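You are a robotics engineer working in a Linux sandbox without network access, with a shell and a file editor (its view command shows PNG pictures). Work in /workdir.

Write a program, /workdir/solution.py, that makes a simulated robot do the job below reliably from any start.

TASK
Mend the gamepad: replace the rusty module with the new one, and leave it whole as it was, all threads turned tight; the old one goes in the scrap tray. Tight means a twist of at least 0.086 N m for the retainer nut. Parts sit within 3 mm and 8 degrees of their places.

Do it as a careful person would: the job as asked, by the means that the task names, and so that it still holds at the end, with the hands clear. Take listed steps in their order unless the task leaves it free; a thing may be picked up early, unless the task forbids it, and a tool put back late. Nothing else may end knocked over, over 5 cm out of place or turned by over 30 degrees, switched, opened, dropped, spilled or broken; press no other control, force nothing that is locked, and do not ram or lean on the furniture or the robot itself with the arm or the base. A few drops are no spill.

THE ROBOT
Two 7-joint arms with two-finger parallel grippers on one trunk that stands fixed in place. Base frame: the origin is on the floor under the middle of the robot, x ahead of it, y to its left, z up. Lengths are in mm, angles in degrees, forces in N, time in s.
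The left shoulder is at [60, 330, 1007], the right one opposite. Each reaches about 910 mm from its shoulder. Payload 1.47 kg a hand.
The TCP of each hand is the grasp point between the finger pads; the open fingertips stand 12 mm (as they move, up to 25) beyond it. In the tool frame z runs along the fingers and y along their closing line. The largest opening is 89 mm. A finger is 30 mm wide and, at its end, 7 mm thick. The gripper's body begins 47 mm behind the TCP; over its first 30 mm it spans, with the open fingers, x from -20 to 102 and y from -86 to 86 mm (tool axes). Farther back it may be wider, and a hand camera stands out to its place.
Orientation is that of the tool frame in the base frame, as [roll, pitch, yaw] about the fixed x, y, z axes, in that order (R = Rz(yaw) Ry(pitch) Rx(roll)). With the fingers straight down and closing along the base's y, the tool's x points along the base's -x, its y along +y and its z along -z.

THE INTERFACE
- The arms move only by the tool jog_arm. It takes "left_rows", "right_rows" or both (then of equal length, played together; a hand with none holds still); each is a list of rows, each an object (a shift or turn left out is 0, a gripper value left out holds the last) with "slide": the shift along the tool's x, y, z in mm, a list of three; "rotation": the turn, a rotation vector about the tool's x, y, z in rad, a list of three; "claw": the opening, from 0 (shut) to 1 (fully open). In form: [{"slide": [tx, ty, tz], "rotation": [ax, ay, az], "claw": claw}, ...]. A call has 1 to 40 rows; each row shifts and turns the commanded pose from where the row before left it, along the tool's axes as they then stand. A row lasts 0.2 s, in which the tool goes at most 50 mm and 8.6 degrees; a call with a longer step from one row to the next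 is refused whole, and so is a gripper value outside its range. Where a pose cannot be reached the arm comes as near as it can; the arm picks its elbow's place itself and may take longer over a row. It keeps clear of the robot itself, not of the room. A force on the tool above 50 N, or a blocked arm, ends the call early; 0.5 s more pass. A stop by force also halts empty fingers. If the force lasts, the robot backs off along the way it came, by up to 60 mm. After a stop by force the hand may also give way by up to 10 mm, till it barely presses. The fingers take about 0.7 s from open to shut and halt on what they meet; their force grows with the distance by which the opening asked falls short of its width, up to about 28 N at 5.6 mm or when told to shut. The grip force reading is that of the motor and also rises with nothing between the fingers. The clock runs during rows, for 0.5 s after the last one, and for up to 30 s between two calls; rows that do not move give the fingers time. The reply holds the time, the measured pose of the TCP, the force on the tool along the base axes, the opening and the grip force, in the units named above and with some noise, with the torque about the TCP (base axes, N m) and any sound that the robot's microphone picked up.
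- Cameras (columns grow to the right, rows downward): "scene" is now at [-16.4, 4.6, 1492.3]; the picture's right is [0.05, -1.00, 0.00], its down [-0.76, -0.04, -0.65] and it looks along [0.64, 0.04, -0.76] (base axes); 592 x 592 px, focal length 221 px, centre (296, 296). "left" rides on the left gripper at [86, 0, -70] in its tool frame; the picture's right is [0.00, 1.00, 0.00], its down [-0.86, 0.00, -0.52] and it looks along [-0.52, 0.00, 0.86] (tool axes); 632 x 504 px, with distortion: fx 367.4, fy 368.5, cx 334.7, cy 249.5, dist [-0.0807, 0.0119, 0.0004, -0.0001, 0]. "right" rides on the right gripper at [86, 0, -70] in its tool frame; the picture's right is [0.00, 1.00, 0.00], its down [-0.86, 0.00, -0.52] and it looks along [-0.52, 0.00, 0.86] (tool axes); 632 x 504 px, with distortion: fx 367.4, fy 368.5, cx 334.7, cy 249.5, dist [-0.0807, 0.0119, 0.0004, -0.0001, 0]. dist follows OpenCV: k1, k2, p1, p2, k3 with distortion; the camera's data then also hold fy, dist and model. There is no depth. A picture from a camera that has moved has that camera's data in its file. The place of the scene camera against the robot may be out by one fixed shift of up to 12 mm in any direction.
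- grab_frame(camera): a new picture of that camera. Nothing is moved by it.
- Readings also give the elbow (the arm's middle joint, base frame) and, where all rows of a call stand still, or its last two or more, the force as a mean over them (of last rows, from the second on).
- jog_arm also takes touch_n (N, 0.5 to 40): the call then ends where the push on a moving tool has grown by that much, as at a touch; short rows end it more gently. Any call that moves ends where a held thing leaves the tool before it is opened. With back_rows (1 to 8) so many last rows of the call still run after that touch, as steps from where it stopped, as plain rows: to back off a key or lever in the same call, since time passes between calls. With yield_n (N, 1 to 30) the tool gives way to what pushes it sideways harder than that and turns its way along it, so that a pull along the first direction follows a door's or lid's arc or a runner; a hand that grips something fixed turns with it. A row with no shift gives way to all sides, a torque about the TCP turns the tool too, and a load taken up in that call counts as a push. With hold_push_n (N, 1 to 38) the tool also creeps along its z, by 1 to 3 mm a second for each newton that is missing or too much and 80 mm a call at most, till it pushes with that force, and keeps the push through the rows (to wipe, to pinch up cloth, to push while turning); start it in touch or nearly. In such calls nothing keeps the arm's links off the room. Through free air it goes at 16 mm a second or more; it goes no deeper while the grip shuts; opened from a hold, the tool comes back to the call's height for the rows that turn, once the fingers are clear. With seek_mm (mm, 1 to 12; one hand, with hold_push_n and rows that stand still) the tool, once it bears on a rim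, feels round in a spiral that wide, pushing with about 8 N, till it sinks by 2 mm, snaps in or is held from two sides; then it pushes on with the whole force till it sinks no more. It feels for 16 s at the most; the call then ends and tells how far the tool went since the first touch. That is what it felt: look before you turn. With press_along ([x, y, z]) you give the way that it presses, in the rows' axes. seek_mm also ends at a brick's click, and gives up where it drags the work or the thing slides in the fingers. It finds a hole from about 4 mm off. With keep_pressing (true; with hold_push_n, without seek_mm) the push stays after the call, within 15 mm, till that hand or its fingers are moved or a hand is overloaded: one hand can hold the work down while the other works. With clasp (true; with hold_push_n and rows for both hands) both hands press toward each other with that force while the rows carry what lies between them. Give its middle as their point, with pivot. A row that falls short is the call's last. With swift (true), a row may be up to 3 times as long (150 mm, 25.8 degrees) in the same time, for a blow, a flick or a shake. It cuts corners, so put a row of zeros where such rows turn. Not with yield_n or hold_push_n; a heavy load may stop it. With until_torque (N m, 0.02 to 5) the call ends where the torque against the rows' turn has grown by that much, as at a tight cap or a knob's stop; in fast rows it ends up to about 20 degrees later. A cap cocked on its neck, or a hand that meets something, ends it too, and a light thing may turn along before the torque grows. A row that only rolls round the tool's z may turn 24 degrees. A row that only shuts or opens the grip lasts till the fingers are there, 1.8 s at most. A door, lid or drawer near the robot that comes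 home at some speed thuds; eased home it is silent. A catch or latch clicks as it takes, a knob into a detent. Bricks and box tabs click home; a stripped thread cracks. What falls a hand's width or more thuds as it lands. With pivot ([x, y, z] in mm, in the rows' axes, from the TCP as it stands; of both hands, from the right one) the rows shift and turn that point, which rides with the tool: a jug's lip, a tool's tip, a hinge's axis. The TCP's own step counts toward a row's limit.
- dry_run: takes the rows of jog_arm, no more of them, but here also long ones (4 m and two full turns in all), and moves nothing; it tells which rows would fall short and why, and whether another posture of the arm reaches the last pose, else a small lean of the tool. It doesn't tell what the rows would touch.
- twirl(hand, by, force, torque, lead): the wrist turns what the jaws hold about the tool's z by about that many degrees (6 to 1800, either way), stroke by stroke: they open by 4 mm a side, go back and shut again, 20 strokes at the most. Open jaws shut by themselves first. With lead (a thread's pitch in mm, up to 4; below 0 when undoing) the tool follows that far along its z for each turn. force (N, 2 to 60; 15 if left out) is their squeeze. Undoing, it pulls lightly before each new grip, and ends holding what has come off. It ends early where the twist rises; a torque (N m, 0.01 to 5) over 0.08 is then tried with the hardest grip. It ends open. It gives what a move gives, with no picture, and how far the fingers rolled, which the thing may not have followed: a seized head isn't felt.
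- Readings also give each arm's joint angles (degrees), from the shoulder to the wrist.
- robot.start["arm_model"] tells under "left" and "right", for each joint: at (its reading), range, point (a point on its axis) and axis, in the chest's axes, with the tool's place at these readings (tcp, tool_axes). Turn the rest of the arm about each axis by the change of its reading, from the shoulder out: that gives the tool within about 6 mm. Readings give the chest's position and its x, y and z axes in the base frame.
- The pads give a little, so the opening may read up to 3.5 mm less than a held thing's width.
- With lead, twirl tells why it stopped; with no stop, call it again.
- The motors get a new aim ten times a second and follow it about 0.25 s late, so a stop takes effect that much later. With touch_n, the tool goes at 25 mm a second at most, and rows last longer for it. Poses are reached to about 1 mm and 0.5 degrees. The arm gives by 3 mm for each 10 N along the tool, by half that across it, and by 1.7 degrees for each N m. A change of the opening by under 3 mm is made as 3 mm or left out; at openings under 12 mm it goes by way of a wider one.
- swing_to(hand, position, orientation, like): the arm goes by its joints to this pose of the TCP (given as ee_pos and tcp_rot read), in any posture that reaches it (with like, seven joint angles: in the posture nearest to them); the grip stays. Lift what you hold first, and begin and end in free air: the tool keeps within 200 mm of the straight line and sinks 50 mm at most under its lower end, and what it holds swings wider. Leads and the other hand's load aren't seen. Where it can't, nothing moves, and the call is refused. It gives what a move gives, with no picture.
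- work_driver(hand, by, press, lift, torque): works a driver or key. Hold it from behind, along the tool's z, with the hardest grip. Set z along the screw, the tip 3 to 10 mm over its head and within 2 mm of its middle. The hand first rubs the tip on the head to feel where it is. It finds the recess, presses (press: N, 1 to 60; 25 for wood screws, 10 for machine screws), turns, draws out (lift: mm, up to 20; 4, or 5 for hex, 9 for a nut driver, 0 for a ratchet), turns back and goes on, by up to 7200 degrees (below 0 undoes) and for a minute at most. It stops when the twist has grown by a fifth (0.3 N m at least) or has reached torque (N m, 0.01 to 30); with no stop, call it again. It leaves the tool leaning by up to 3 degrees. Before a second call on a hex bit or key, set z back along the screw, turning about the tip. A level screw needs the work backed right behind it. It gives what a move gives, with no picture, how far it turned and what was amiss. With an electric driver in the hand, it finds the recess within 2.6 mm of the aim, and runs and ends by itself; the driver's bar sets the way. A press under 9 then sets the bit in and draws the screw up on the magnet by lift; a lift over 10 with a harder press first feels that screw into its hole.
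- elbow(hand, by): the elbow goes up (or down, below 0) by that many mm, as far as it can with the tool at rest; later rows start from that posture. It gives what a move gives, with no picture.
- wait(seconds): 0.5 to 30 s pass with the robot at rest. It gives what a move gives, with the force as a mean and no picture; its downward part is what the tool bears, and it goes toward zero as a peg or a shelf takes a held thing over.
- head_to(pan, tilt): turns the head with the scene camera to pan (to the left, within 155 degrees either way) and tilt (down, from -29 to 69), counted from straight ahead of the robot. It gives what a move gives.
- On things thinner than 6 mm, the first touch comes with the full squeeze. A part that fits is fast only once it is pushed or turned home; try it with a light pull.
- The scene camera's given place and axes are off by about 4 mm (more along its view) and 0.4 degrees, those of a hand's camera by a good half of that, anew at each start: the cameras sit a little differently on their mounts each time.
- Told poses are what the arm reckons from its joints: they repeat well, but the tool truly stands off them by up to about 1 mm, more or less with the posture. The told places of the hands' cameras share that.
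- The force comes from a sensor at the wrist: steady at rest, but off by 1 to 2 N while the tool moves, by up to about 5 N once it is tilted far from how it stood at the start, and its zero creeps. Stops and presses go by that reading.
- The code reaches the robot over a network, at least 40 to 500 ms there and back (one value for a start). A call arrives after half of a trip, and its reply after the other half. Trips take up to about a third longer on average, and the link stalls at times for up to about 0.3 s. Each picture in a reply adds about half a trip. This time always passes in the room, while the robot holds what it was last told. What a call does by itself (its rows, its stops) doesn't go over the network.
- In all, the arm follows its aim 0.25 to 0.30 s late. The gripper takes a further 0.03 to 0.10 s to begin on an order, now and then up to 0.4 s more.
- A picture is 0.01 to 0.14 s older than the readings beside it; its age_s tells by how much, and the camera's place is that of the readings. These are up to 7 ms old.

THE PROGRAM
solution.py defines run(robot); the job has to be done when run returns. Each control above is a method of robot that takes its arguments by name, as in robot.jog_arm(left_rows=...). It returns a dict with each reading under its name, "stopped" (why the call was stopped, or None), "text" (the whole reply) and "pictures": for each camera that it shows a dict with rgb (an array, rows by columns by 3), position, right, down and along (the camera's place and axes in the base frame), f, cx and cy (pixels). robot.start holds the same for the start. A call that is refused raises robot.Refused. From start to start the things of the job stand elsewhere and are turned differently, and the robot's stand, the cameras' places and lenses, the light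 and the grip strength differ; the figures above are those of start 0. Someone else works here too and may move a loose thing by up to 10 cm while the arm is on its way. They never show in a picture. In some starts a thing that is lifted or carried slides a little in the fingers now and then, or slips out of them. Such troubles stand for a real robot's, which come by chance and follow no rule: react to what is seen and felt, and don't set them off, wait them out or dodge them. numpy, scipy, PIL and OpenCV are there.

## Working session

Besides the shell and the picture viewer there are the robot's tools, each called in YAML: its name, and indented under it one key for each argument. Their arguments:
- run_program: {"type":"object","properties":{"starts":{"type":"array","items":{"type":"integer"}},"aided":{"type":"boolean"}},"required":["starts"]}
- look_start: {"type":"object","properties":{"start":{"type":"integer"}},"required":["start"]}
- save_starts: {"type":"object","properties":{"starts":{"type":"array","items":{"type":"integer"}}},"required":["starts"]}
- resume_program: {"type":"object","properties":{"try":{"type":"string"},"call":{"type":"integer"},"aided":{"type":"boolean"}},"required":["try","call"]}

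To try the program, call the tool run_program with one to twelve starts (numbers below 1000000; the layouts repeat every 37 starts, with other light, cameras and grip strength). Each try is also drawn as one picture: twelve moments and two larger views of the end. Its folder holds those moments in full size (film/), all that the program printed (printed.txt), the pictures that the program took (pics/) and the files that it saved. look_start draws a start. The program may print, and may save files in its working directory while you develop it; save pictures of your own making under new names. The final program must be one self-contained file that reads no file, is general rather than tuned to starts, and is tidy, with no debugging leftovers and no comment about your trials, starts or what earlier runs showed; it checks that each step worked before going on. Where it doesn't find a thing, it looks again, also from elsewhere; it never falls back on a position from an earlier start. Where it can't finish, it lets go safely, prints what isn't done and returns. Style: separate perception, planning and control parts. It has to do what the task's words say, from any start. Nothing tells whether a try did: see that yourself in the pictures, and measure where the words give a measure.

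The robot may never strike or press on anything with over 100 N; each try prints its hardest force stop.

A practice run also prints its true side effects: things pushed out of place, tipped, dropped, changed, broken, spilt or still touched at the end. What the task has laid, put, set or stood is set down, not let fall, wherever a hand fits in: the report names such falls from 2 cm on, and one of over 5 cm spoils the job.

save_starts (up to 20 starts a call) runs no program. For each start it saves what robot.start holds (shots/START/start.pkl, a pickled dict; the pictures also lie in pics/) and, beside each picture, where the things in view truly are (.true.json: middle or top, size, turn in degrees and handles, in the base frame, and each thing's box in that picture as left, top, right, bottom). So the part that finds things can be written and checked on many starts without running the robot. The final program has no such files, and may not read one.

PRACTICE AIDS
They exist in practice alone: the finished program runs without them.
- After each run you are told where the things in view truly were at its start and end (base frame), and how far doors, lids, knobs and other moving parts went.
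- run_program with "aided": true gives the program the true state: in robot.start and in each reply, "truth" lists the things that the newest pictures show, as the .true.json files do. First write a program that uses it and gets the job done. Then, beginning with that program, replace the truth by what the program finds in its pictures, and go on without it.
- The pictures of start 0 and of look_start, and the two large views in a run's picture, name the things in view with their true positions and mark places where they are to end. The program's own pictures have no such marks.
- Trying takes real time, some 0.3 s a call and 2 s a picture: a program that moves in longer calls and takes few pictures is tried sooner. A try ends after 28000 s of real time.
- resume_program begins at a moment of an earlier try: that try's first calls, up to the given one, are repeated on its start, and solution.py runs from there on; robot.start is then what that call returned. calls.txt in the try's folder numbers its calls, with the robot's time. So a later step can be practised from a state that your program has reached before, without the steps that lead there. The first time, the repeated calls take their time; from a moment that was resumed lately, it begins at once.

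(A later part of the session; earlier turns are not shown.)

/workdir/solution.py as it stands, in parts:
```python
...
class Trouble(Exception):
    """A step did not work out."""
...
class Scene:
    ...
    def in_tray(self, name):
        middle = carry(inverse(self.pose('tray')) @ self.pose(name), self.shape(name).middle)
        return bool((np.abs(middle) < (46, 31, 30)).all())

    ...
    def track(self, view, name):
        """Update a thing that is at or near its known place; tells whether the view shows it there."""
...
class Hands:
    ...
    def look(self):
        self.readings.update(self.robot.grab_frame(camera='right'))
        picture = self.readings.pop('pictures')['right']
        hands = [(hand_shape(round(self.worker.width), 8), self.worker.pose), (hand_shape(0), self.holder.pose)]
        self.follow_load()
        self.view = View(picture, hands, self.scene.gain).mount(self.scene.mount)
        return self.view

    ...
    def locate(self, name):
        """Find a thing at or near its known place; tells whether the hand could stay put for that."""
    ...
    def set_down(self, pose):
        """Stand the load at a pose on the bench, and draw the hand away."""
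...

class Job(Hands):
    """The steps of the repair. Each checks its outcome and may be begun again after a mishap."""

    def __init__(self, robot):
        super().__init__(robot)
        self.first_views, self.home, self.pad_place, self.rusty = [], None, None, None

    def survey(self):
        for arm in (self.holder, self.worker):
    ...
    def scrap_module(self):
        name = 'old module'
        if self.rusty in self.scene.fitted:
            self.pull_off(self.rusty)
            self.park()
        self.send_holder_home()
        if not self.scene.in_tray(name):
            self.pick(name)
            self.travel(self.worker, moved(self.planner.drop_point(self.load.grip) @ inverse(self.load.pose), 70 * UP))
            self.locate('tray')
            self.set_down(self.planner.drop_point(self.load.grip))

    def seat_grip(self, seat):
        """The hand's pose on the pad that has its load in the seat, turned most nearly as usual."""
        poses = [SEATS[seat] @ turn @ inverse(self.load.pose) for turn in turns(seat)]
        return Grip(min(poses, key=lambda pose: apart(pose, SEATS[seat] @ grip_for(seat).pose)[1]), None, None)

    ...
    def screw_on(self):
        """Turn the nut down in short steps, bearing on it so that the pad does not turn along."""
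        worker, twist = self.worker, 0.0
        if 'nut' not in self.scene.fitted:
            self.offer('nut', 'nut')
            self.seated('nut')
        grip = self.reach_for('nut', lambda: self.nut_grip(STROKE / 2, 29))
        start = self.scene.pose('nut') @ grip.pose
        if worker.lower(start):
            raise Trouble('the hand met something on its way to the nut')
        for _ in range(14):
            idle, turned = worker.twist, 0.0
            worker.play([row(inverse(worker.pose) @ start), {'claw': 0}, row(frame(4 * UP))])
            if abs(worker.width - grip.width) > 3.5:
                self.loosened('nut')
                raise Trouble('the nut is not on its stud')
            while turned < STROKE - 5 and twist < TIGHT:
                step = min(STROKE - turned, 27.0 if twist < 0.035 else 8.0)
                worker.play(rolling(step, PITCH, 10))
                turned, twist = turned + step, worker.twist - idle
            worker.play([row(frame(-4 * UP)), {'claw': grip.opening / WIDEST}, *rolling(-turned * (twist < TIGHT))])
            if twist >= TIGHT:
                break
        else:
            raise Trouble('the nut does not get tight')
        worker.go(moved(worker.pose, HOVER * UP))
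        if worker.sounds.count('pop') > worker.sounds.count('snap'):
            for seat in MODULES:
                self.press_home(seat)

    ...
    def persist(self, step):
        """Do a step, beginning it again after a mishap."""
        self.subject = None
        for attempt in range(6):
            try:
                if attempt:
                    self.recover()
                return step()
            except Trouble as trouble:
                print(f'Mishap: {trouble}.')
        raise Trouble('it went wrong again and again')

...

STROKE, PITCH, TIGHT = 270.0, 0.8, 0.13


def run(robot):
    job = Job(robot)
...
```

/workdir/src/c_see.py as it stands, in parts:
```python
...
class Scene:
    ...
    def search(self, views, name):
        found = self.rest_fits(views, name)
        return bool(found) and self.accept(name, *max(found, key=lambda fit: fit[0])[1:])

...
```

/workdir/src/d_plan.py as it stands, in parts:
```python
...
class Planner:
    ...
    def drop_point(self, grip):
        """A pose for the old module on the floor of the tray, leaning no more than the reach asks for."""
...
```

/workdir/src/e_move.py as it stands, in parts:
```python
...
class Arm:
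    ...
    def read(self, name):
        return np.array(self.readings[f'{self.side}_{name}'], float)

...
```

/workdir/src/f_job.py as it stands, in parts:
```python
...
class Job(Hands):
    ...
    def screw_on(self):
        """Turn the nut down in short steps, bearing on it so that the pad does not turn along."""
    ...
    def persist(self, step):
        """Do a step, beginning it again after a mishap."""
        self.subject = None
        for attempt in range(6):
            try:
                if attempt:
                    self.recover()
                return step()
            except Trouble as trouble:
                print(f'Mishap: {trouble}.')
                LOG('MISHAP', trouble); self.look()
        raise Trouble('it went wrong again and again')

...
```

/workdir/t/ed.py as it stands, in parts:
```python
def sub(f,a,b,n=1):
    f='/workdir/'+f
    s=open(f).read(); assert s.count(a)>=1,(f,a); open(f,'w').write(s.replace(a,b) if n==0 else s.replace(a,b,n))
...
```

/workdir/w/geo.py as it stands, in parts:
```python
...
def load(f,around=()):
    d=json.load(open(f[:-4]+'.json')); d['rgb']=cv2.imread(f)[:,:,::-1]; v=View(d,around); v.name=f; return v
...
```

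```bash
cd /workdir && ls runs | tail -30 && ls runs/$(ls runs | tail -1) && cat lg.sh cx.sh sm.py mk.py
```

```text
052_start35
052_start5
052_start6
052_start8
053_start0
054_start1
055_start31
056_start31
057_start20
057_start46
057_start47
057_start49
057_start50
057_start51
057_start52
057_start54
057_start55
057_start56
062_start0
062_start1022
062_start1024
062_start1031
062_start1032
062_start1039
062_start1044
062_start1072
062_start28
062_start29
062_start30
062_start56
calls.txt
ck0.pkl
ck1.pkl
ck10.pkl
ck11.pkl
ck12.pkl
ck13.pkl
ck14.pkl
ck15.pkl
ck16.pkl
ck17.pkl
ck18.pkl
ck19.pkl
ck2.pkl
ck20.pkl
ck3.pkl
ck4.pkl
ck5.pkl
ck6.pkl
ck7.pkl
ck8.pkl
ck9.pkl
film
film.png
log.txt
pics
printed.txt
solution.py
spot100.pkl
spot458.pkl
spot47.pkl
spot557.pkl
spot576.pkl
spot595.pkl
spot69.pkl
spot89.pkl
#!/bin/bash
# lg.sh run [from-step] [to-step]
f=$(ls -d /workdir/runs/$1* | head -1)/log.txt
awk -v k="${2:--1}" -v e="${3:-99}" '/^=====/{on=($2>=k && $2<=e)} on' $f | sed -E 's/STOP stopped in row ([0-9]+) \([a-z]+ hand\): the force on the tool changed.*/TOUCH/; s/stopped in row [0-9]+ \([a-z]+ hand\): //; s/^([0-9]+) [a-z_>]*>([a-z_]+>[a-z_]+) /\1 \2 /; s/ t [0-9.]+ / /; s/, / /g; s/([0-9]\.[0-9]{2})[0-9]+/\1/g' | grep -v -e 'PIC$' -e '>settle' -e '^  *File' -e '^  *[~^]' | cut -c1-${W:-150}
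#!/bin/bash
# cx.sh run pattern before after
W=${W:-190} /workdir/lg.sh $1 | grep -v -e '   spot ' -e raise_elbow | grep -m1 -B${3:-10} -A${4:-3} -e "$2"
#!/usr/bin/env python3
"""sm.py RUNPREFIX: one-glance summary of each try"""
import sys,glob,re
T=0
for d in sorted(sum([glob.glob(f'/workdir/runs/{a}*') for a in sys.argv[1:]],[])):
    try: L=open(d+'/log.txt').read().split('\n')
    except: print(d,'no log'); continue
    step=-1; pulls={}; out=[]; snaps={}; mz=0; shares=[]; proud={}; strokes=0; hold={}; prev=None
    for l in L:
        m=re.match(r'===== (\d+)',l)
        if m: step=int(m[1]); continue
        m=re.search(r'\] F \[(.*?)\] Mz (\S+) w (\S+)',l)
        if m:
            F=[float(x) for x in m[1].split(',')]
            if 'pull>' in l: pulls[step]=max(pulls.get(step,0),-F[2])
            if re.search(r'bear_down>press L|pull_off>press L',l): hold[step]=[round(f) for f in F]
            if 'screw_on' in l: mz=max(mz,float(m[2]))
            if step==8 and re.search(r'unscrew R',l): strokes+=1
            h=re.search(r'heard: (.*?)( stops so far.*)?$',l)
            if h and not(('pull>' in l and h[1].strip()=='pop')): snaps.setdefault(step,[]).append(l.split()[1].split('>')[-1]+':'+h[1].strip())
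            if 'STOP' in l and 'changed by as' not in l or 'out of reach' in l or 'leant' in l: out.append(f'{step}: '+re.sub(r'\] F.*?(STOP|out of)',r'] \1',l)[:170])
        m=re.match(r'\s+see (.*?) \[.*share (\S+) ?(.*)',l)
        if m and (float(m[2])<(.55 if m[1]!='tray' else .35)): shares.append(f'{step}:{m[1]} {m[2]}')
        m=re.match(r'\s+(proud|felt|pressed) (\S+)',l)
        if m: proud.setdefault(step,[]).append(m[1][:2]+f'{float(m[2]):.1f}')
        if 'MISHAP' in l or 'Error' in l: out.append(f'{step}: {l[:150]}')
        if 'TRUE' in l and T: out.append(f'{step}: {l.strip()[:150]}') if False else None
    print('##',d.split('/')[-1],'last step',step,'pull',{k:round(v) for k,v in pulls.items()},'Mz',mz,'unscrew calls',strokes)
    print('   hold',hold); print('   seat',*[f'{k}:'+','.join(v) for k,v in proud.items()])
    print('   heard',*[f'{k}:'+','.join(v) for k,v in snaps.items()])
    if shares: print('   low',*shares[:10])
    for o in out[:12]: print('   ',o)
"""mk.py [run:step] [stop] [extra.py]: dev build"""
import sys,glob,pickle
parts=[open(f).read().rstrip('\n') for f in sorted(glob.glob('/workdir/src/?_*.py'))]
cfg=''
for a in sys.argv[1:]:
    if ':' in a:
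        r,k=a.split(':'); d=glob.glob(f'/workdir/runs/{r}*' if '_' not in r else f'/workdir/runs/{r}')[0]; f=f'{d}/ck{k}.pkl'; cfg+=f'RESUME.append({f!r})\n'; print('resume',d.split('/')[-1],'call',pickle.load(open(f,'rb'))['n'])
    elif a.isdigit(): cfg+=f'STOP={a}\n'
    else: cfg+=open(a).read()+'\n'
parts.append(open('/workdir/t/dev.py').read().replace('#CONFIG',cfg))
open('/workdir/solution.py','w').write('\n\n\n'.join(parts)+'\n'); compile(open('/workdir/solution.py').read(),'solution.py','exec')
```

```bash
cd /workdir && W=170 ./lg.sh 062_start28 14 14 | tail -50; cat runs/062_start28/printed.txt | head; tail -5 runs/062_start28/calls.txt | cut -c1-200
```

```text
415 screw_on>order R [593.9 -57.6 798.9] F [-3.8 -3.2 5.7] Mz 0.01 w 15.7  
416 screw_on>order R [593.2 -55.7 799.5] F [0.2 -0.5 0.3] Mz 0.0 w 24.0  
417 screw_on>order R [594.7 -56.6 799.6] F [-0.8 -1.7 6.2] Mz 0.0 w 15.7  
418 screw_on>order R [594.5 -57.1 799.5] F [-3.0 -2.3 7.3] Mz 0.01 w 15.7  
419 screw_on>order R [594.0 -57.6 799.3] F [-3.6 -3.6 8.1] Mz 0.02 w 15.7  
420 screw_on>order R [593.5 -57.7 799.2] F [-5.0 -3.2 7.1] Mz 0.01 w 15.7  
421 screw_on>order R [593.6 -57.3 799.3] F [-4.4 -2.9 6.9] Mz 0.01 w 15.7  
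422 screw_on>order R [593.2 -56.9 799.2] F [-3.8 -2.1 6.5] Mz 0.01 w 15.7  
423 screw_on>order R [592.8 -56.4 799.0] F [-4.5 -1.6 6.2] Mz 0.0 w 15.7  
424 screw_on>order R [593.4 -55.6 798.8] F [-3.5 -0.5 6.1] Mz 0.0 w 15.7  
425 screw_on>order R [593.7 -55.2 798.7] F [-4.5 -0.5 6.3] Mz -0.01 w 15.7  
426 screw_on>order R [594.0 -55.1 798.7] F [-2.5 0.8 5.4] Mz 0.0 w 15.7  
427 screw_on>order R [594.5 -55.2 798.7] F [-0.7 0.9 4.5] Mz 0.0 w 15.7  
428 screw_on>order R [594.6 -55.9 799.9] F [0.1 -0.4 0.4] Mz 0.0 w 24.0  
429 screw_on>order R [594.2 -57.9 799.9] F [-3.9 -4.0 7.7] Mz -0.01 w 15.7  
430 screw_on>order R [594.1 -58.1 799.8] F [-3.6 -4.1 7.9] Mz 0.01 w 15.7  
431 screw_on>order R [593.9 -58.3 799.7] F [-4.1 -3.9 8.0] Mz 0.02 w 15.7  
432 screw_on>order R [593.4 -58.3 799.5] F [-4.2 -4.0 8.0] Mz 0.01 w 15.7  
433 screw_on>order R [593.1 -58.2 799.4] F [-4.4 -4.0 8.0] Mz 0.01 w 15.7  
434 screw_on>order R [593.0 -58.0 799.3] F [-6.2 -3.7 8.8] Mz 0.0 w 15.7  
435 screw_on>order R [593.7 -57.5 799.1] F [-2.8 -2.5 6.8] Mz 0.0 w 15.7  
436 screw_on>order R [593.7 -57.3 799.0] F [-2.3 -1.6 5.9] Mz 0.0 w 15.7  
437 screw_on>order R [593.9 -57.2 799.0] F [-2.2 -1.7 5.7] Mz 0.0 w 15.7  
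438 screw_on>order R [594.1 -57.2 798.9] F [-2.2 -2.0 5.7] Mz 0.0 w 15.7  
439 screw_on>order R [594.2 -57.1 798.8] F [-0.1 -1.5 4.6] Mz 0.0 w 15.7  
440 screw_on>order R [593.5 -56.6 799.9] F [0.4 -0.4 0.4] Mz 0.0 w 24.0  
441 screw_on>order R [593.4 -57.1 799.6] F [-3.1 -2.4 7.3] Mz -0.02 w 15.7  
442 screw_on>order R [593.6 -56.9 799.5] F [-2.9 -1.9 7.1] Mz 0.0 w 15.7  
443 screw_on>order R [593.8 -56.8 799.4] F [-3.1 -2.4 7.6] Mz 0.01 w 15.7  
444 screw_on>order R [594.2 -56.8 799.3] F [-3.5 -2.3 8.0] Mz 0.01 w 15.7  
445 screw_on>order R [594.4 -56.9 799.2] F [-3.3 -2.1 7.4] Mz 0.01 w 15.7  
446 screw_on>order R [594.6 -57.1 799.2] F [-0.7 -2.0 6.3] Mz 0.01 w 15.7  
447 screw_on>order R [594.5 -57.5 799.4] F [-1.3 -1.6 6.5] Mz 0.01 w 15.7  
448 screw_on>order R [594.5 -57.8 799.3] F [-2.0 -3.2 7.1] Mz 0.01 w 15.7  
449 screw_on>order R [594.4 -58.0 799.2] F [-4.7 -3.7 8.6] Mz 0.01 w 15.7  
450 screw_on>order R [594.3 -58.0 798.7] F [-3.7 -3.3 6.5] Mz 0.01 w 15.7  
451 screw_on>order R [594.0 -58.0 798.7] F [-3.8 -3.5 6.3] Mz 0.01 w 15.7  
452 screw_on>order R [594.3 -56.1 799.6] F [0.4 -0.1 0.8] Mz -0.01 w 24.0  
453 screw_on>order R [593.6 -56.8 798.7] F [-3.4 -2.5 7.4] Mz -0.01 w 15.7  
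454 screw_on>order R [593.7 -56.7 798.6] F [-3.2 -2.3 7.6] Mz 0.01 w 15.7  
455 screw_on>order R [593.8 -56.6 798.5] F [-2.2 -1.7 5.7] Mz 0.0 w 15.7  
456 screw_on>order R [594.0 -56.6 798.4] F [-2.3 -2.1 6.0] Mz 0.01 w 15.7  
457 screw_on>order R [594.2 -56.8 798.6] F [-2.2 -1.8 6.0] Mz 0.01 w 15.7  
458 screw_on>order R [594.4 -57.0 798.6] F [-0.3 -1.1 4.7] Mz 0.01 w 15.7  
459 screw_on>order R [594.4 -57.2 798.5] F [-0.2 -1.2 4.9] Mz 0.01 w 15.7  
460 screw_on>order R [594.2 -57.6 798.3] F [-0.3 -0.7 4.9] Mz 0.03 w 15.7  
461 screw_on>order R [594.2 -57.5 798.3] F [-0.2 -1.3 4.4] Mz 0.0 w 15.7  
462 screw_on>order R [594.2 -57.8 798.2] F [-2.9 -2.2 5.3] Mz 0.13 w 15.7  
463 screw_on>order R [593.9 -57.1 799.6] F [0.3 -0.4 0.3] Mz -0.01 w 24.0  
464 go>order R [594.0 -57.5 849.4] F [0.2 -0.3 0.2] Mz 0.0 w 24.0  
Mishap: the load slipped out of the fingers.
Mishap: the load slipped out of the fingers.
done to step 20
596 1242.2 s jog_arm
597 1243.5 s jog_arm
598 1245.0 s jog_arm
599 1245.3 s grab_frame
600 1250.2 s jog_arm
```

```bash
cd /workdir && cat t/dev.py; cat t/ed.py
```

```text
import pickle, time, traceback, sys, os, inspect
RESUME=[]; STOP=None; DROPS=(); SEED=0; SAVE=True; NDROPS=0
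POOL=[(11,'old module'),(12,'new module'),(13,'bar'),(14,'nut'),(15,'shell'),(16,'cross'),(17,'right cap'),(18,'left cap'),(19,'pad')]
#CONFIG
class Spy:
    def __init__(s,robot,n): s._r=robot; s.n=n; s.start=robot.start; s.Refused=robot.Refused; s.f=open('log.txt','w')
    def log(s,*a): print(*a,file=s.f,flush=True)
    job=None; known={}; rel=None
    def truth(s,r):
        if not r.get('truth') or not s.job or 'right_ee_pos' not in r: return
        load=s.job.load; hand=frame(r['right_ee_pos'],spin('xyz',r['right_tcp_rot']))
        ts=[t for t in r['truth'] if 'centre' in t and any(w in t['name'] for w in ('gamepad','module','shell','cross','thumb','retainer','tray'))]
        key={'pad':'body','shell':'shell','cap':'cap','cross':'cross','nut':'nut','bar':'bar','module':'module','old module':'module'}[kind(load.name)] if load else None
        if load:
            exp=carry(hand@load.pose,s.job.scene.shape(load.name).middle if load.name!='pad' else BODY.middle)
            c=[t for t in ts if key in t['name']]
            if c:
                t=min(c,key=lambda t:length(t['centre']-exp)); d=(t['centre']-exp)@hand[:3,:3]
                if s.rel is None or s.rel[0]!=load.name or length(d-s.rel[1])>1.6 or abs(t['tilt']-s.rel[2])>2:
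                    s.log('      TRUE load',load.name,'off(tool)',d.round(1),'tilt',t['tilt'],'yaw',t['yaw'],'at',t['centre']); s.rel=(load.name,d,t['tilt'])
        else: s.rel=None
        for t in ts:
            if key and (key in t['name'] or load.name=='pad'): s.known.pop(t['name'],None); continue
            if t['name'] in('module','thumb cap'):
                old=s.known.setdefault(t['name'],[])
                if old and min(length(np.subtract(t['centre'],o)) for o in old)>4: s.log('      TRUE new place',t['name'],t['centre'],t['yaw'],'tilt',t['tilt'])
                old.append(t['centre']); continue
            o=s.known.get(t['name'])
            if o and length(np.subtract(t['centre'],o))>4: s.log('      TRUE moved',t['name'],o,'->',t['centre'],t['yaw'],'tilt',t['tilt'])
            s.known[t['name']]=t['centre']
    step=0; counts={}
    def inject(s,name,k,who):
        load=s.job and s.job.load
        if not (name=='jog_arm' and load and 'right_rows' in k and 'travel' in who): return False
        key=(s.step,load.name); s.counts[key]=s.counts.get(key,0)+1
        if s.counts[key]>1 or key not in DROPS: return False
        rng=np.random.default_rng(int(abs(s.job.worker.pose[0,3])*10)+SEED); rows=k['right_rows']; n=int(rng.integers(len(rows)))
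        rows=[dict(r) for r in rows[:n+2]]; rows[n]['claw']=min(1,(s.job.worker.width+14)/89)
        k['right_rows']=rows+[{}]; s.log('   INJECT',key,n,'of',len(rows)); return True
    def __getattr__(s,name):
        fn=getattr(s._r,name)
        def call(**k):
            who='>'.join([f.function for f in inspect.stack(0)[1:9] if f.function not in('play','follow','run','<lambda>','<listcomp>','<module>','dev_run','_run_code','_run_module_as_main')][:4][::-1])
            hit=s.inject(name,k,who)
            r=fn(**k); s.n+=1; s.last=r
            if hit: r['stopped']='test: it has left the tool'
            s.truth(r)
            if name=='grab_frame': s.log(s.n,who,'PIC'); return r
            h='left' if 'left_rows' in k or k.get('hand')=='left' else 'right'
            x=[l for l in r['text'].split('\n') if not l.startswith(('stopped in','left_','right_','t:','chest','head','left joints','right joints','truth'))]
            s.log(s.n,who,h[0].upper(),'t',r['t'],r.get(h+'_ee_pos'),'F',r.get(h+'_wrist_force'),'Mz',r[h+'_moment'][2],'w',r[h+'_width'],('STOP '+r['stopped'][:70]) if r['stopped'] else '',*x,('q '+str([round(q) for q in r[h+'_joint angles']]))+' el '+str(round(r[h+'_elbow'][2])) if 'travel' in who or 'swing' in who or (h=='left' and who.endswith('press')) else '')
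            return r
        return call
def dev_run(robot):
    state=min((pickle.load(open(f,'rb')) for f in RESUME),key=lambda s:abs(s['readings']['t']-robot.start['t'])) if RESUME and robot.start['t']>5 else None
    spy=Spy(robot,state['n'] if state else 0)
    if state: spy.start={**state['readings'],**robot.start}
    job=Job(spy); first=0; spy.job=job
    if NDROPS:
        rng=np.random.default_rng([SEED,int(abs(spy.start['right_ee_pos'][0])*10),int(abs(spy.start['left_ee_pos'][1])*10)]); globals()['DROPS']={POOL[i] for i in rng.choice(len(POOL),NDROPS,replace=False)}; spy.log('DROPS',DROPS)
    if state:
        job.scene.__dict__.update(state['scene']); job.planner.claims=state['claims']; first=state['k']; job.holder.pressing=state.get('pressing',-UP if state['holding'] else None)
        job.scene.fitted=state['fitted'] if isinstance(state['fitted'],dict) else {n:'old module' if r else n for n,r in state['fitted']}
        job.__dict__.update(state['job']); job.planner.to_pull=state.get('to_pull',set()); job.holding=HOLDS[state['holding'][0]][state['holding'][1]] if state['holding'] else None
    acc=Scene.accept
    def accept(self,name,pose,share):
        old=self.loose.get(name); spy.log('    see',name,pose[:3,3].round(1),round(yaw_of(pose),1),'share',round(share,2),'' if old is None else (pose[:3,3]-old[:3,3]).round(1)); return acc(self,name,pose,share)
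    Scene.accept=accept
    fnd=Hands.find
    def find(self,name):
        fnd(self,name); p=self.scene.pose(name); m=carry(p,self.scene.shape(name).middle); ts=[t for t in getattr(spy,'last',{}).get('truth',[]) if 'centre' in t and name.split()[-1] in t['name']]
        t=min(ts,key=lambda t:length(t['centre']-m)) if ts else None
        spy.log('    FOUND',name,m.round(1),'tilt',round(tilt_of(p)),*(('err',(m-t['centre']).round(1),'true tilt',t['tilt']) if t else ()))
    Hands.find=find
    spt=Scene.spot
    def spot(self,views,name):
        if SAVE: pickle.dump(dict(name=name,views=[dict(rgb=v.rgb.astype(np.float16),told=v.told,pose=v.pose,lens=v.lens,warp=v.warp,hands=[p for _,p in v.hands]) for v in views],truth=spy.last.get('truth'),scene=self.__dict__),open(f'spot{spy.n}.pkl','wb'))
        return spt(self,views,name)
    Scene.spot=spot
    cho=Planner.choose
    def choose(self,name,grips,hand):
        g=cho(self,name,grips,hand)
        if g.cost not in(0,50): spy.log('    GRIP',name,'lean',round(180-tilt_of(self.scene.pose(name)@g.pose)),'w',round(g.width),'rest',round(tilt_of(g.rest)),'cost',round(g.cost))
        return g
    Planner.choose=choose
    globals()['LOG']=spy.log
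    steps=job.steps()
    for k in range(first,len(steps) if STOP is None else STOP):
        text,step=steps[k]; spy.step=k; spy.log('=====',k,text,'call',spy.n)
        pickle.dump(dict(n=spy.n,k=k,readings={a:b for a,b in job.readings.items() if a!='pictures'},scene={a:b for a,b in job.scene.__dict__.items() if a!='fitted'},
            fitted=dict(job.scene.fitted),claims=job.planner.claims,pressing=job.holder.pressing,to_pull=job.planner.to_pull,holding=next(((n,k) for n in HOLDS for k,h in enumerate(HOLDS[n]) if h is job.holding),None),
            job={a:b for a,b in job.__dict__.items() if a not in('robot','readings','worker','holder','scene','planner','load','holding','view','first_views')}),open(f'ck{k}.pkl','wb'))
        try: getattr(job,'persist',lambda s:s())(step)
        except Exception as e:
            spy.log(traceback.format_exc()); print('FAILED step',k,text,repr(e)); spy.grab_frame(camera='right'); spy.grab_frame(camera='scene'); return
    spy.log('mount',job.scene.mount.round(2),'top',job.scene.top)
    k=len(steps) if STOP is None else STOP
    pickle.dump(dict(n=spy.n,k=k,readings={a:b for a,b in job.readings.items() if a!='pictures'},scene={a:b for a,b in job.scene.__dict__.items() if a!='fitted'},
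            fitted=dict(job.scene.fitted),claims=job.planner.claims,pressing=job.holder.pressing,to_pull=job.planner.to_pull,holding=next(((n,k) for n in HOLDS for k,h in enumerate(HOLDS[n]) if h is job.holding),None),
            job={a:b for a,b in job.__dict__.items() if a not in('robot','readings','worker','holder','scene','planner','load','holding','view','first_views')}),open(f'ck{k}.pkl','wb'))
    spy.log('=====',k,'end call',spy.n); print('done to step',k)
run=dev_run
def sub(f,a,b,n=1):
    f='/workdir/'+f
    s=open(f).read(); assert s.count(a)>=1,(f,a); open(f,'w').write(s.replace(a,b) if n==0 else s.replace(a,b,n))
def between(f,a,b,new):
    f='/workdir/'+f
    s=open(f).read(); i=s.index(a); j=s.index(b,i+1) if b else len(s); open(f,'w').write(s[:i]+new+s[j:])
B,C,D,E,F='src/b_shapes.py','src/c_see.py','src/d_plan.py','src/e_move.py','src/f_job.py'
```

```bash
cd /workdir && cat > w/tw.py <<'EOF'
import glob,re,numpy as np
allr=[]
for d in sorted(glob.glob('runs/0[4-9]*')):
    try: L=open(d+'/log.txt').read().split('\n')
    except: continue
    seq=[(float(m[1]),float(m[2])) for l in L if 'screw_on' in l and re.search(r'screw_on(>order)? R',l) and (m:=re.search(r'Mz (\S+) w (\S+)',l))]
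    if len(seq)<30: continue
    mz=np.array(seq); idle=mz[mz[:,1]>20,0]; turn=mz[mz[:,1]<20,0]
    k=np.flatnonzero(mz[:,1]>20)
    print(d[5:].ljust(15),'idle',idle.tolist(),'| last',mz[max(k[-2]+1,k[-1]-5):k[-1],0].tolist(),'| max before',turn[:-4].max(), 'sd',turn[:-4].std().round(3))
EOF
python3 w/tw.py | cut -c1-200 | tail -50
```

```text
040_start10     idle [0.01, 0.0, 0.0, 0.0, 0.01, -0.01, 0.01, 0.0, 0.0] | last [0.0, 0.13] | max before 0.04 sd 0.007
040_start11     idle [-0.01, -0.02, -0.03, -0.02, -0.02, -0.02, -0.02, -0.02, -0.02] | last [-0.02, 0.03, 0.06, 0.12] | max before 0.02 sd 0.009
040_start12     idle [0.01, -0.02, 0.01, 0.01, 0.02, 0.01, 0.02, -0.02, 0.01] | last [0.01, 0.21] | max before 0.05 sd 0.008
040_start13     idle [0.01, 0.0, 0.0, 0.01, 0.0, 0.01, -0.01, 0.0] | last [0.02, 0.02, 0.02, 0.08, 0.12] | max before 0.03 sd 0.007
040_start16     idle [0.0, 0.01, 0.01, -0.01, 0.01, -0.01, 0.0, 0.0, 0.0] | last [0.02, 0.11, 0.13] | max before 0.04 sd 0.008
040_start21     idle [0.0, 0.0, -0.01, 0.0, -0.01, 0.0, 0.0, 0.0, -0.01] | last [0.01, 0.08, 0.13] | max before 0.03 sd 0.008
040_start6      idle [0.0, 0.01, 0.01, 0.0, 0.0, 0.02, 0.01, 0.0, 0.01] | last [0.03, 0.09, 0.18] | max before 0.04 sd 0.008
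040_start8      idle [-0.01, -0.01, 0.0, 0.0, 0.0, 0.0, -0.01, 0.0, 0.0] | last [-0.01, 0.04, 0.04, 0.09, 0.16] | max before 0.03 sd 0.008
040_start9      idle [0.02, 0.02, 0.02, 0.02, 0.03, 0.02, 0.02, 0.02, 0.02] | last [0.04, 0.13, 0.19] | max before 0.05 sd 0.007
050_start21     idle [0.0, 0.0, 0.01, 0.0, 0.01, 0.0, 0.01, 0.0, 0.0] | last [0.01, 0.11, 0.17] | max before 0.04 sd 0.008
050_start24     idle [0.0, 0.01, 0.02, 0.01, 0.01, 0.0, 0.02, 0.0, 0.0] | last [0.01, 0.13] | max before 0.03 sd 0.006
050_start27     idle [-0.01, 0.0, 0.0, -0.01, -0.01, -0.01, -0.03, -0.01, -0.01] | last [0.01, 0.04, 0.07, 0.11, 0.21] | max before 0.04 sd 0.008
050_start7      idle [0.02, 0.02, 0.02, 0.02, 0.02, 0.03, 0.03, 0.02, 0.02] | last [0.03, 0.18] | max before 0.04 sd 0.007
051_start16     idle [0.01, 0.0, 0.0, 0.0, -0.02, -0.01, -0.01, -0.01] | last [0.0, 0.04, 0.07, 0.08, 0.13] | max before 0.02 sd 0.007
051_start22     idle [-0.01, -0.01, 0.0, 0.0, -0.01, -0.02, -0.02, -0.03, -0.02] | last [-0.01, 0.03, 0.07, 0.13] | max before 0.03 sd 0.01
051_start34     idle [0.01, 0.01, 0.01, 0.02, 0.0, 0.0, 0.01, 0.01, 0.01] | last [0.01, 0.07, 0.13, 0.19] | max before 0.08 sd 0.011
051_start4      idle [-0.01, 0.0, 0.0, 0.0, 0.0, 0.0, 0.0, 0.0, 0.0] | last [0.02, 0.06, 0.07, 0.09, 0.14] | max before 0.06 sd 0.009
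052_start1      idle [-0.01, -0.02, -0.03, -0.02, -0.03, -0.03, -0.02, -0.02, -0.02] | last [-0.03, 0.18] | max before 0.0 sd 0.007
052_start2      idle [0.03, 0.01, 0.02, 0.02, 0.02, 0.01, 0.02, 0.02, 0.01] | last [0.03, 0.12, 0.14, 0.19] | max before 0.1 sd 0.013
052_start26     idle [-0.04, -0.05, -0.04, -0.04, -0.05, -0.04, -0.04, -0.04, -0.04] | last [-0.02, 0.06, 0.14] | max before -0.01 sd 0.009
052_start3      idle [-0.01, -0.01, 0.0, 0.01, 0.0, -0.01, 0.0, 0.0, 0.01] | last [0.02, 0.02, 0.05, 0.11, 0.14] | max before 0.04 sd 0.012
052_start35     idle [-0.02, -0.02, -0.01, -0.03, -0.02, 0.0, -0.02, -0.01, -0.02] | last [-0.02, 0.03, 0.05, 0.11, 0.2] | max before 0.02 sd 0.009
052_start5      idle [0.02, 0.03, 0.03, 0.03, 0.03, 0.02, 0.03, 0.02, 0.03] | last [0.03, 0.11, 0.19] | max before 0.05 sd 0.006
052_start6      idle [0.01, 0.0, 0.01, 0.0, 0.0, 0.0, 0.01, 0.0, 0.01] | last [-0.01, 0.09, 0.16] | max before 0.04 sd 0.007
052_start8      idle [-0.01, -0.01, -0.01, -0.01, -0.01, -0.01, -0.01, -0.01] | last [0.0, 0.05, 0.06, 0.04, 0.12] | max before 0.02 sd 0.008
055_start31     idle [-0.01, -0.01, 0.0, -0.01, 0.0, -0.01, -0.01, -0.02] | last [0.05, 0.05, 0.05, 0.1, 0.13] | max before 0.05 sd 0.01
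057_start20     idle [0.03, 0.03, 0.03, 0.03, 0.03, 0.03, 0.04, 0.02, 0.02] | last [0.02, 0.09, 0.16] | max before 0.06 sd 0.008
057_start46     idle [0.0, 0.01, 0.0, 0.0, 0.0, 0.0, 0.01, -0.01, 0.0] | last [-0.01, 0.11, 0.16] | max before 0.04 sd 0.008
057_start47     idle [-0.01, 0.0, 0.0, -0.01, -0.01, -0.01, -0.01, 0.0, -0.01] | last [-0.01, 0.11, 0.18] | max before 0.02 sd 0.008
057_start49     idle [0.02, 0.01, 0.02, 0.02, 0.04, 0.03, 0.03, 0.03, 0.04] | last [0.04, 0.08, 0.13, 0.2] | max before 0.08 sd 0.01
057_start50     idle [-0.03, -0.02, -0.02, -0.02, -0.01, -0.02, -0.02, -0.02, -0.01] | last [-0.03, 0.06, 0.1, 0.17] | max before 0.03 sd 0.008
057_start51     idle [0.01, 0.0, 0.0, 0.01, 0.01, 0.01, 0.0, 0.0, 0.0] | last [0.02, 0.03, 0.07, 0.15] | max before 0.04 sd 0.009
057_start52     idle [0.01, 0.01, 0.01, 0.03, 0.0, 0.01, 0.0, 0.02, 0.0] | last [0.08, 0.1, 0.11, 0.1, 0.15] | max before 0.08 sd 0.012
057_start54     idle [0.02, 0.01, 0.01, 0.02, 0.01, 0.01, 0.02, 0.01, 0.01] | last [0.02, 0.16] | max before 0.05 sd 0.007
057_start55     idle [0.0, -0.01, -0.01, 0.0, -0.01, 0.0, 0.0, 0.01, 0.01] | last [-0.01, 0.05, 0.09, 0.14] | max before 0.04 sd 0.009
062_start0      idle [-0.02, -0.02, -0.02, -0.03, -0.02, -0.02, -0.01, -0.02, -0.02] | last [-0.01, 0.05, 0.11] | max before 0.02 sd 0.008
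062_start1022   idle [0.0, 0.0, 0.0, 0.0, 0.0, 0.0, 0.0, -0.01, 0.0] | last [0.01, 0.15] | max before 0.04 sd 0.009
062_start1024   idle [0.0, 0.01, 0.02, 0.01, 0.01, 0.01, 0.01, 0.01, 0.02] | last [0.03, 0.06, 0.09, 0.16] | max before 0.05 sd 0.008
062_start1031   idle [-0.01, -0.01, -0.01, -0.01, -0.01, -0.01, 0.0, -0.01, -0.01] | last [-0.01, 0.07, 0.17] | max before 0.02 sd 0.008
062_start1039   idle [0.01, 0.02, 0.02, 0.01, 0.01, 0.01, 0.02, 0.01, 0.02] | last [0.03, 0.06, 0.07, 0.14] | max before 0.06 sd 0.008
062_start1044   idle [-0.01, -0.01, -0.02, -0.01, 0.0, -0.01, -0.01, -0.01, -0.01] | last [-0.02, 0.04, 0.06, 0.12] | max before 0.03 sd 0.009
062_start1072   idle [0.01, -0.01, -0.01, 0.0, 0.0, -0.01, 0.0, 0.0, 0.0] | last [0.01, 0.1, 0.04, -0.03, 0.23] | max before 0.04 sd 0.007
062_start28     idle [-0.01, 0.0, -0.01, 0.0, 0.0, 0.0, -0.01, -0.01] | last [0.01, 0.01, 0.03, 0.0, 0.13] | max before 0.02 sd 0.007
062_start29     idle [0.0, 0.0, 0.0, 0.0, 0.01, 0.01, -0.01, -0.01, -0.01] | last [0.0, 0.04, 0.06, 0.11, 0.16] | max before 0.04 sd 0.01
062_start30     idle [-0.02, -0.01, -0.01, -0.01, -0.01, -0.01, 0.0, -0.02, -0.01] | last [0.0, 0.09, 0.08, 0.16] | max before 0.06 sd 0.01
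062_start56     idle [-0.01, 0.01, 0.01, 0.01, 0.01, 0.01, 0.01, 0.01, 0.01] | last [0.01, 0.05, 0.11, 0.18] | max before 0.05 sd 0.008
```

```bash
cd /workdir && W=170 ./lg.sh 062_start1072 14 14 | tail -12; W=170 ./lg.sh 057_start52 14 14 | tail -12; W=170 ./lg.sh 062_start28 11 11 | tail -22
```

```text
520 screw_on>order R [665.3 -268.9 800.9] F [0.3 -1.8 3.9] Mz 0.01 w 16.8  stops so far: 3 
521 screw_on>order R [664.9 -269.0 800.8] F [-1.9 -2.6 5.1] Mz 0.01 w 16.8  heard: pop stops so far: 3 
522 screw_on>order R [664.5 -268.9 800.6] F [-1.7 -2.9 4.9] Mz 0.02 w 16.8  heard: snap stops so far: 3 
523 screw_on>order R [664.1 -268.9 800.5] F [-0.7 -3.1 4.8] Mz 0.04 w 16.8  stops so far: 3 
524 screw_on>order R [664.0 -267.0 800.9] F [0.5 -0.1 0.5] Mz 0.0 w 24.0  stops so far: 3 
525 screw_on>order R [664.2 -267.3 801.4] F [-4.5 -1.1 6.9] Mz 0.01 w 16.8  stops so far: 3 
526 screw_on>order R [664.2 -267.2 801.4] F [-4.1 -0.5 6.7] Mz 0.1 w 16.8  stops so far: 3 
527 screw_on>order R [664.8 -267.9 801.6] F [-3.5 -1.2 6.2] Mz 0.04 w 16.8  stops so far: 3 
528 screw_on>order R [665.2 -268.6 801.2] F [-2.6 -2.6 6.1] Mz -0.03 w 15.9  stops so far: 3 
529 screw_on>order R [665.1 -266.8 801.2] F [-1.1 -1.2 4.5] Mz 0.23 w 15.9  stops so far: 3 
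530 screw_on>order R [664.7 -267.0 801.6] F [-0.1 -0.5 0.6] Mz 0.0 w 24.0  stops so far: 3 
531 go>order R [664.8 -267.0 852.1] F [-0.2 -0.5 0.4] Mz 0.0 w 24.0  stops so far: 3 
420 screw_on>order R [500.4 27.7 799.4] F [-3.1 -2.3 6.0] Mz 0.04 w 15.6  
421 screw_on>order R [500.4 27.7 799.4] F [-3.0 -2.1 6.1] Mz 0.05 w 15.6  
422 screw_on>order R [500.4 27.7 799.4] F [-3.0 -2.2 5.9] Mz 0.06 w 15.6  
423 screw_on>order R [500.3 28.4 799.9] F [-0.4 0.4 0.3] Mz 0.02 w 24.0  
424 screw_on>order R [500.2 27.8 800.8] F [-3.2 -2.9 7.5] Mz 0.01 w 16.1  
425 screw_on>order R [500.2 27.8 800.7] F [-3.0 -3.0 7.6] Mz 0.08 w 16.1  
426 screw_on>order R [500.2 27.8 800.7] F [-3.2 -3.2 7.7] Mz 0.1 w 16.1  
427 screw_on>order R [500.2 27.8 800.7] F [-3.2 -3.5 8.0] Mz 0.11 w 16.1  
428 screw_on>order R [500.1 27.7 800.7] F [-3.2 -3.7 7.8] Mz 0.1 w 16.1  
429 screw_on>order R [500.1 27.7 800.7] F [-3.6 -3.2 7.7] Mz 0.15 w 16.1  
430 screw_on>order R [500.2 27.8 800.7] F [-0.1 0.0 0.1] Mz 0.0 w 24.0  
431 go>order R [499.9 28.1 851.0] F [0.0 0.1 0.3] Mz 0.0 w 24.0  
282 grip>order R [468.5 -51.6 768.2] F [0.1 -0.6 0.3] Mz -0.02 w 28.8  
283 go>order R [469.3 -52.1 818.1] F [0.0 -0.7 -0.2] Mz -0.01 w 28.8  
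284 shift>order L [572.3 35.0 774.3] F [-0.3 1.0 13.9] Mz -0.12 w 0.0  
285 shift>order L [575.4 32.9 786.5] F [1.0 0.3 2.7] Mz -0.09 w 0.0  
286 go>order R [499.7 -619.4 982.2] F [-0.4 -0.7 -0.2] Mz -0.01 w 28.8  q [6 14 -43 102 10 69 -40] el 1283
287 go>order L [563.9 29.4 846.4] F [0.7 0.4 3.0] Mz -0.06 w 0.0  q [13 23 8 120 93 38 137] el 1257
288 go>order L [588.5 190.6 1165.8] F [0.9 0.8 3.5] Mz -0.11 w 0.0  q [-7 4 -4 109 83 87 157] el 1295
289 swing>order L [560.2 450.3 1110.2] F [0.4 0.2 -0.3] Mz 0.01 w 0.0  q [-12 8 -2 84 0 88 -89] el 1290
290 go>order R [468.7 -53.3 818.2] F [-0.3 -0.9 -0.3] Mz -0.01 w 33.9  q [47 17 -13 122 5 41 132] el 1272
    see old module [469.1 -51.2 738.6] -102.1 share 1.0 [0.2 0.4 0. ]
292 lower>order R [468.8 -51.7 769.9] F [0.0 -0.8 -0.1] Mz -0.01 w 33.9  
293 grip>order R [468.8 -51.7 770.1] F [0.0 -0.7 0.0] Mz -0.01 w 20.0  
      TRUE load old module off(tool) [ 0.1 -0.8 -1.8] tilt 0 yaw -103.0 at [470.0 -51.0 772.0]
294 shift>order R [469.2 -51.3 781.7] F [-0.2 -0.7 -0.4] Mz -0.02 w 20.0  
      TRUE load old module off(tool) [ 0.3  1.  -1.2] tilt 0 yaw 50.0 at [472.0 132.0 834.0]
295 go>order R [471.4 132.8 844.3] F [-0.1 -0.6 -0.4] Mz -0.01 w 20.0  q [36 37 16 87 -12 57 5] el 1211
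    see tray [471.5 131.4 738.6] 140.0 share 0.5 [-0.4 -0.4  0. ]
297 go>order R [471.4 131.2 803.5] F [0.1 -0.8 -0.3] Mz -0.01 w 20.0  q [36 40 15 89 -12 52 6] el 1199
298 lower>order R [472.1 132.5 774.1] F [0.1 -0.6 0.2] Mz -0.01 w 20.0 TOUCH
      TRUE new place module [592.0 -85.0 774.0] -102.0 tilt 0
299 grip>order R [472.1 132.4 773.9] F [-0.1 -0.8 -0.3] Mz -0.01 w 33.9  
300 go>order R [471.4 132.0 824.2] F [-0.1 -0.8 -0.2] Mz -0.01 w 33.9  
```

```bash
cd /workdir && cp -r src src_bak_062 && PYTHONPATH=t python3 - <<'EOF'
from ed import *
sub(F,'''STROKE, PITCH, TIGHT = 270.0, 0.8, 0.13


def run''','''def run''')
sub(F,'''class Job(Hands):''','''STROKE, PITCH = 270.0, 0.8  # How far the wrist turns the nut in one grip, and the pitch of its thread.
TIGHT = 0.15  # N m: the 0.086 that is asked for, and a margin for friction and for the sensor's noise.
MISHAPS = (Trouble, ArithmeticError, LookupError, ValueError, cv2.error)  # A fit may also break down on a poor picture.


class Job(Hands):''')
sub(F,"27.0 if twist < 0.035 else 8.0","27.0 if twist < 0.035 else 6.0")
sub(F,'''            except Trouble as trouble:
                print(f'Mishap''','''            except MISHAPS as trouble:
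                print(f'Mishap''')
sub(F,'''            except Trouble as trouble:
                print(f'The hands may''','''            except MISHAPS as trouble:
                print(f'The hands may''')
sub(F,"LOG('MISHAP', trouble); self.look()","LOG('MISHAP', repr(trouble), '' if isinstance(trouble, Trouble) else traceback.format_exc()); self.look()")
sub(F,'''            self.set_down(self.planner.drop_point(self.load.grip))
''','''            self.set_down(self.planner.drop_point(self.load.grip))
            self.locate('tray')
            LOG('  intray', copy(self.scene).track(self.view, name))
            if not self.scene.in_tray(name):
                raise Trouble('the old module is not in the tray')
''')
EOF
grep -n "def drop_point" -A3 src/d_plan.py | head -5; python3 mk.py && python3 - <<'EOF'
import ast,re,collections
s=open('/workdir/solution.py').read().split('import pickle, time')[0]
t=ast.parse(s)
names=collections.Counter(re.findall(r'[A-Za-z_]\w*',s))
for n in ast.walk(t):
    if isinstance(n,(ast.FunctionDef,ast.ClassDef)) and names[n.name]<2: print('unused def',n.name)
    if isinstance(n,(ast.Import,ast.ImportFrom)):
        for a in n.names:
            if names[a.asname or a.name]<2: print('unused import',a.name)
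    if isinstance(n,ast.FunctionDef):
        st={x.id for x in ast.walk(n) if isinstance(x,ast.Name) and isinstance(x.ctx,ast.Store)}|{a.arg for a in n.args.args}
        ld={x.id for x in ast.walk(n) if isinstance(x,ast.Name) and isinstance(x.ctx,ast.Load)}
        u=st-ld-{'_','self'}
        if u: print('unused local',n.name,u)
for n in t.body:
    if isinstance(n,ast.Assign):
        for x in ast.walk(n.targets[0]):
            if isinstance(x,ast.Name) and names[x.id]<2: print('unused global',x.id)
for a in set(re.findall(r'self\.(\w+)',s)):
    if names[a]<2: print('attr once',a)
EOF
```

```text
364:    def drop_point(self, grip):
365-        """A pose for the old module on the floor of the tray, leaning no more than the reach asks for."""
366-        tray, shoulder = self.scene.pose('tray'), self.shoulders['right']
367-        space = Space(self.scene, ['tray', 'old module'])
unused def run
unused def __len__
```

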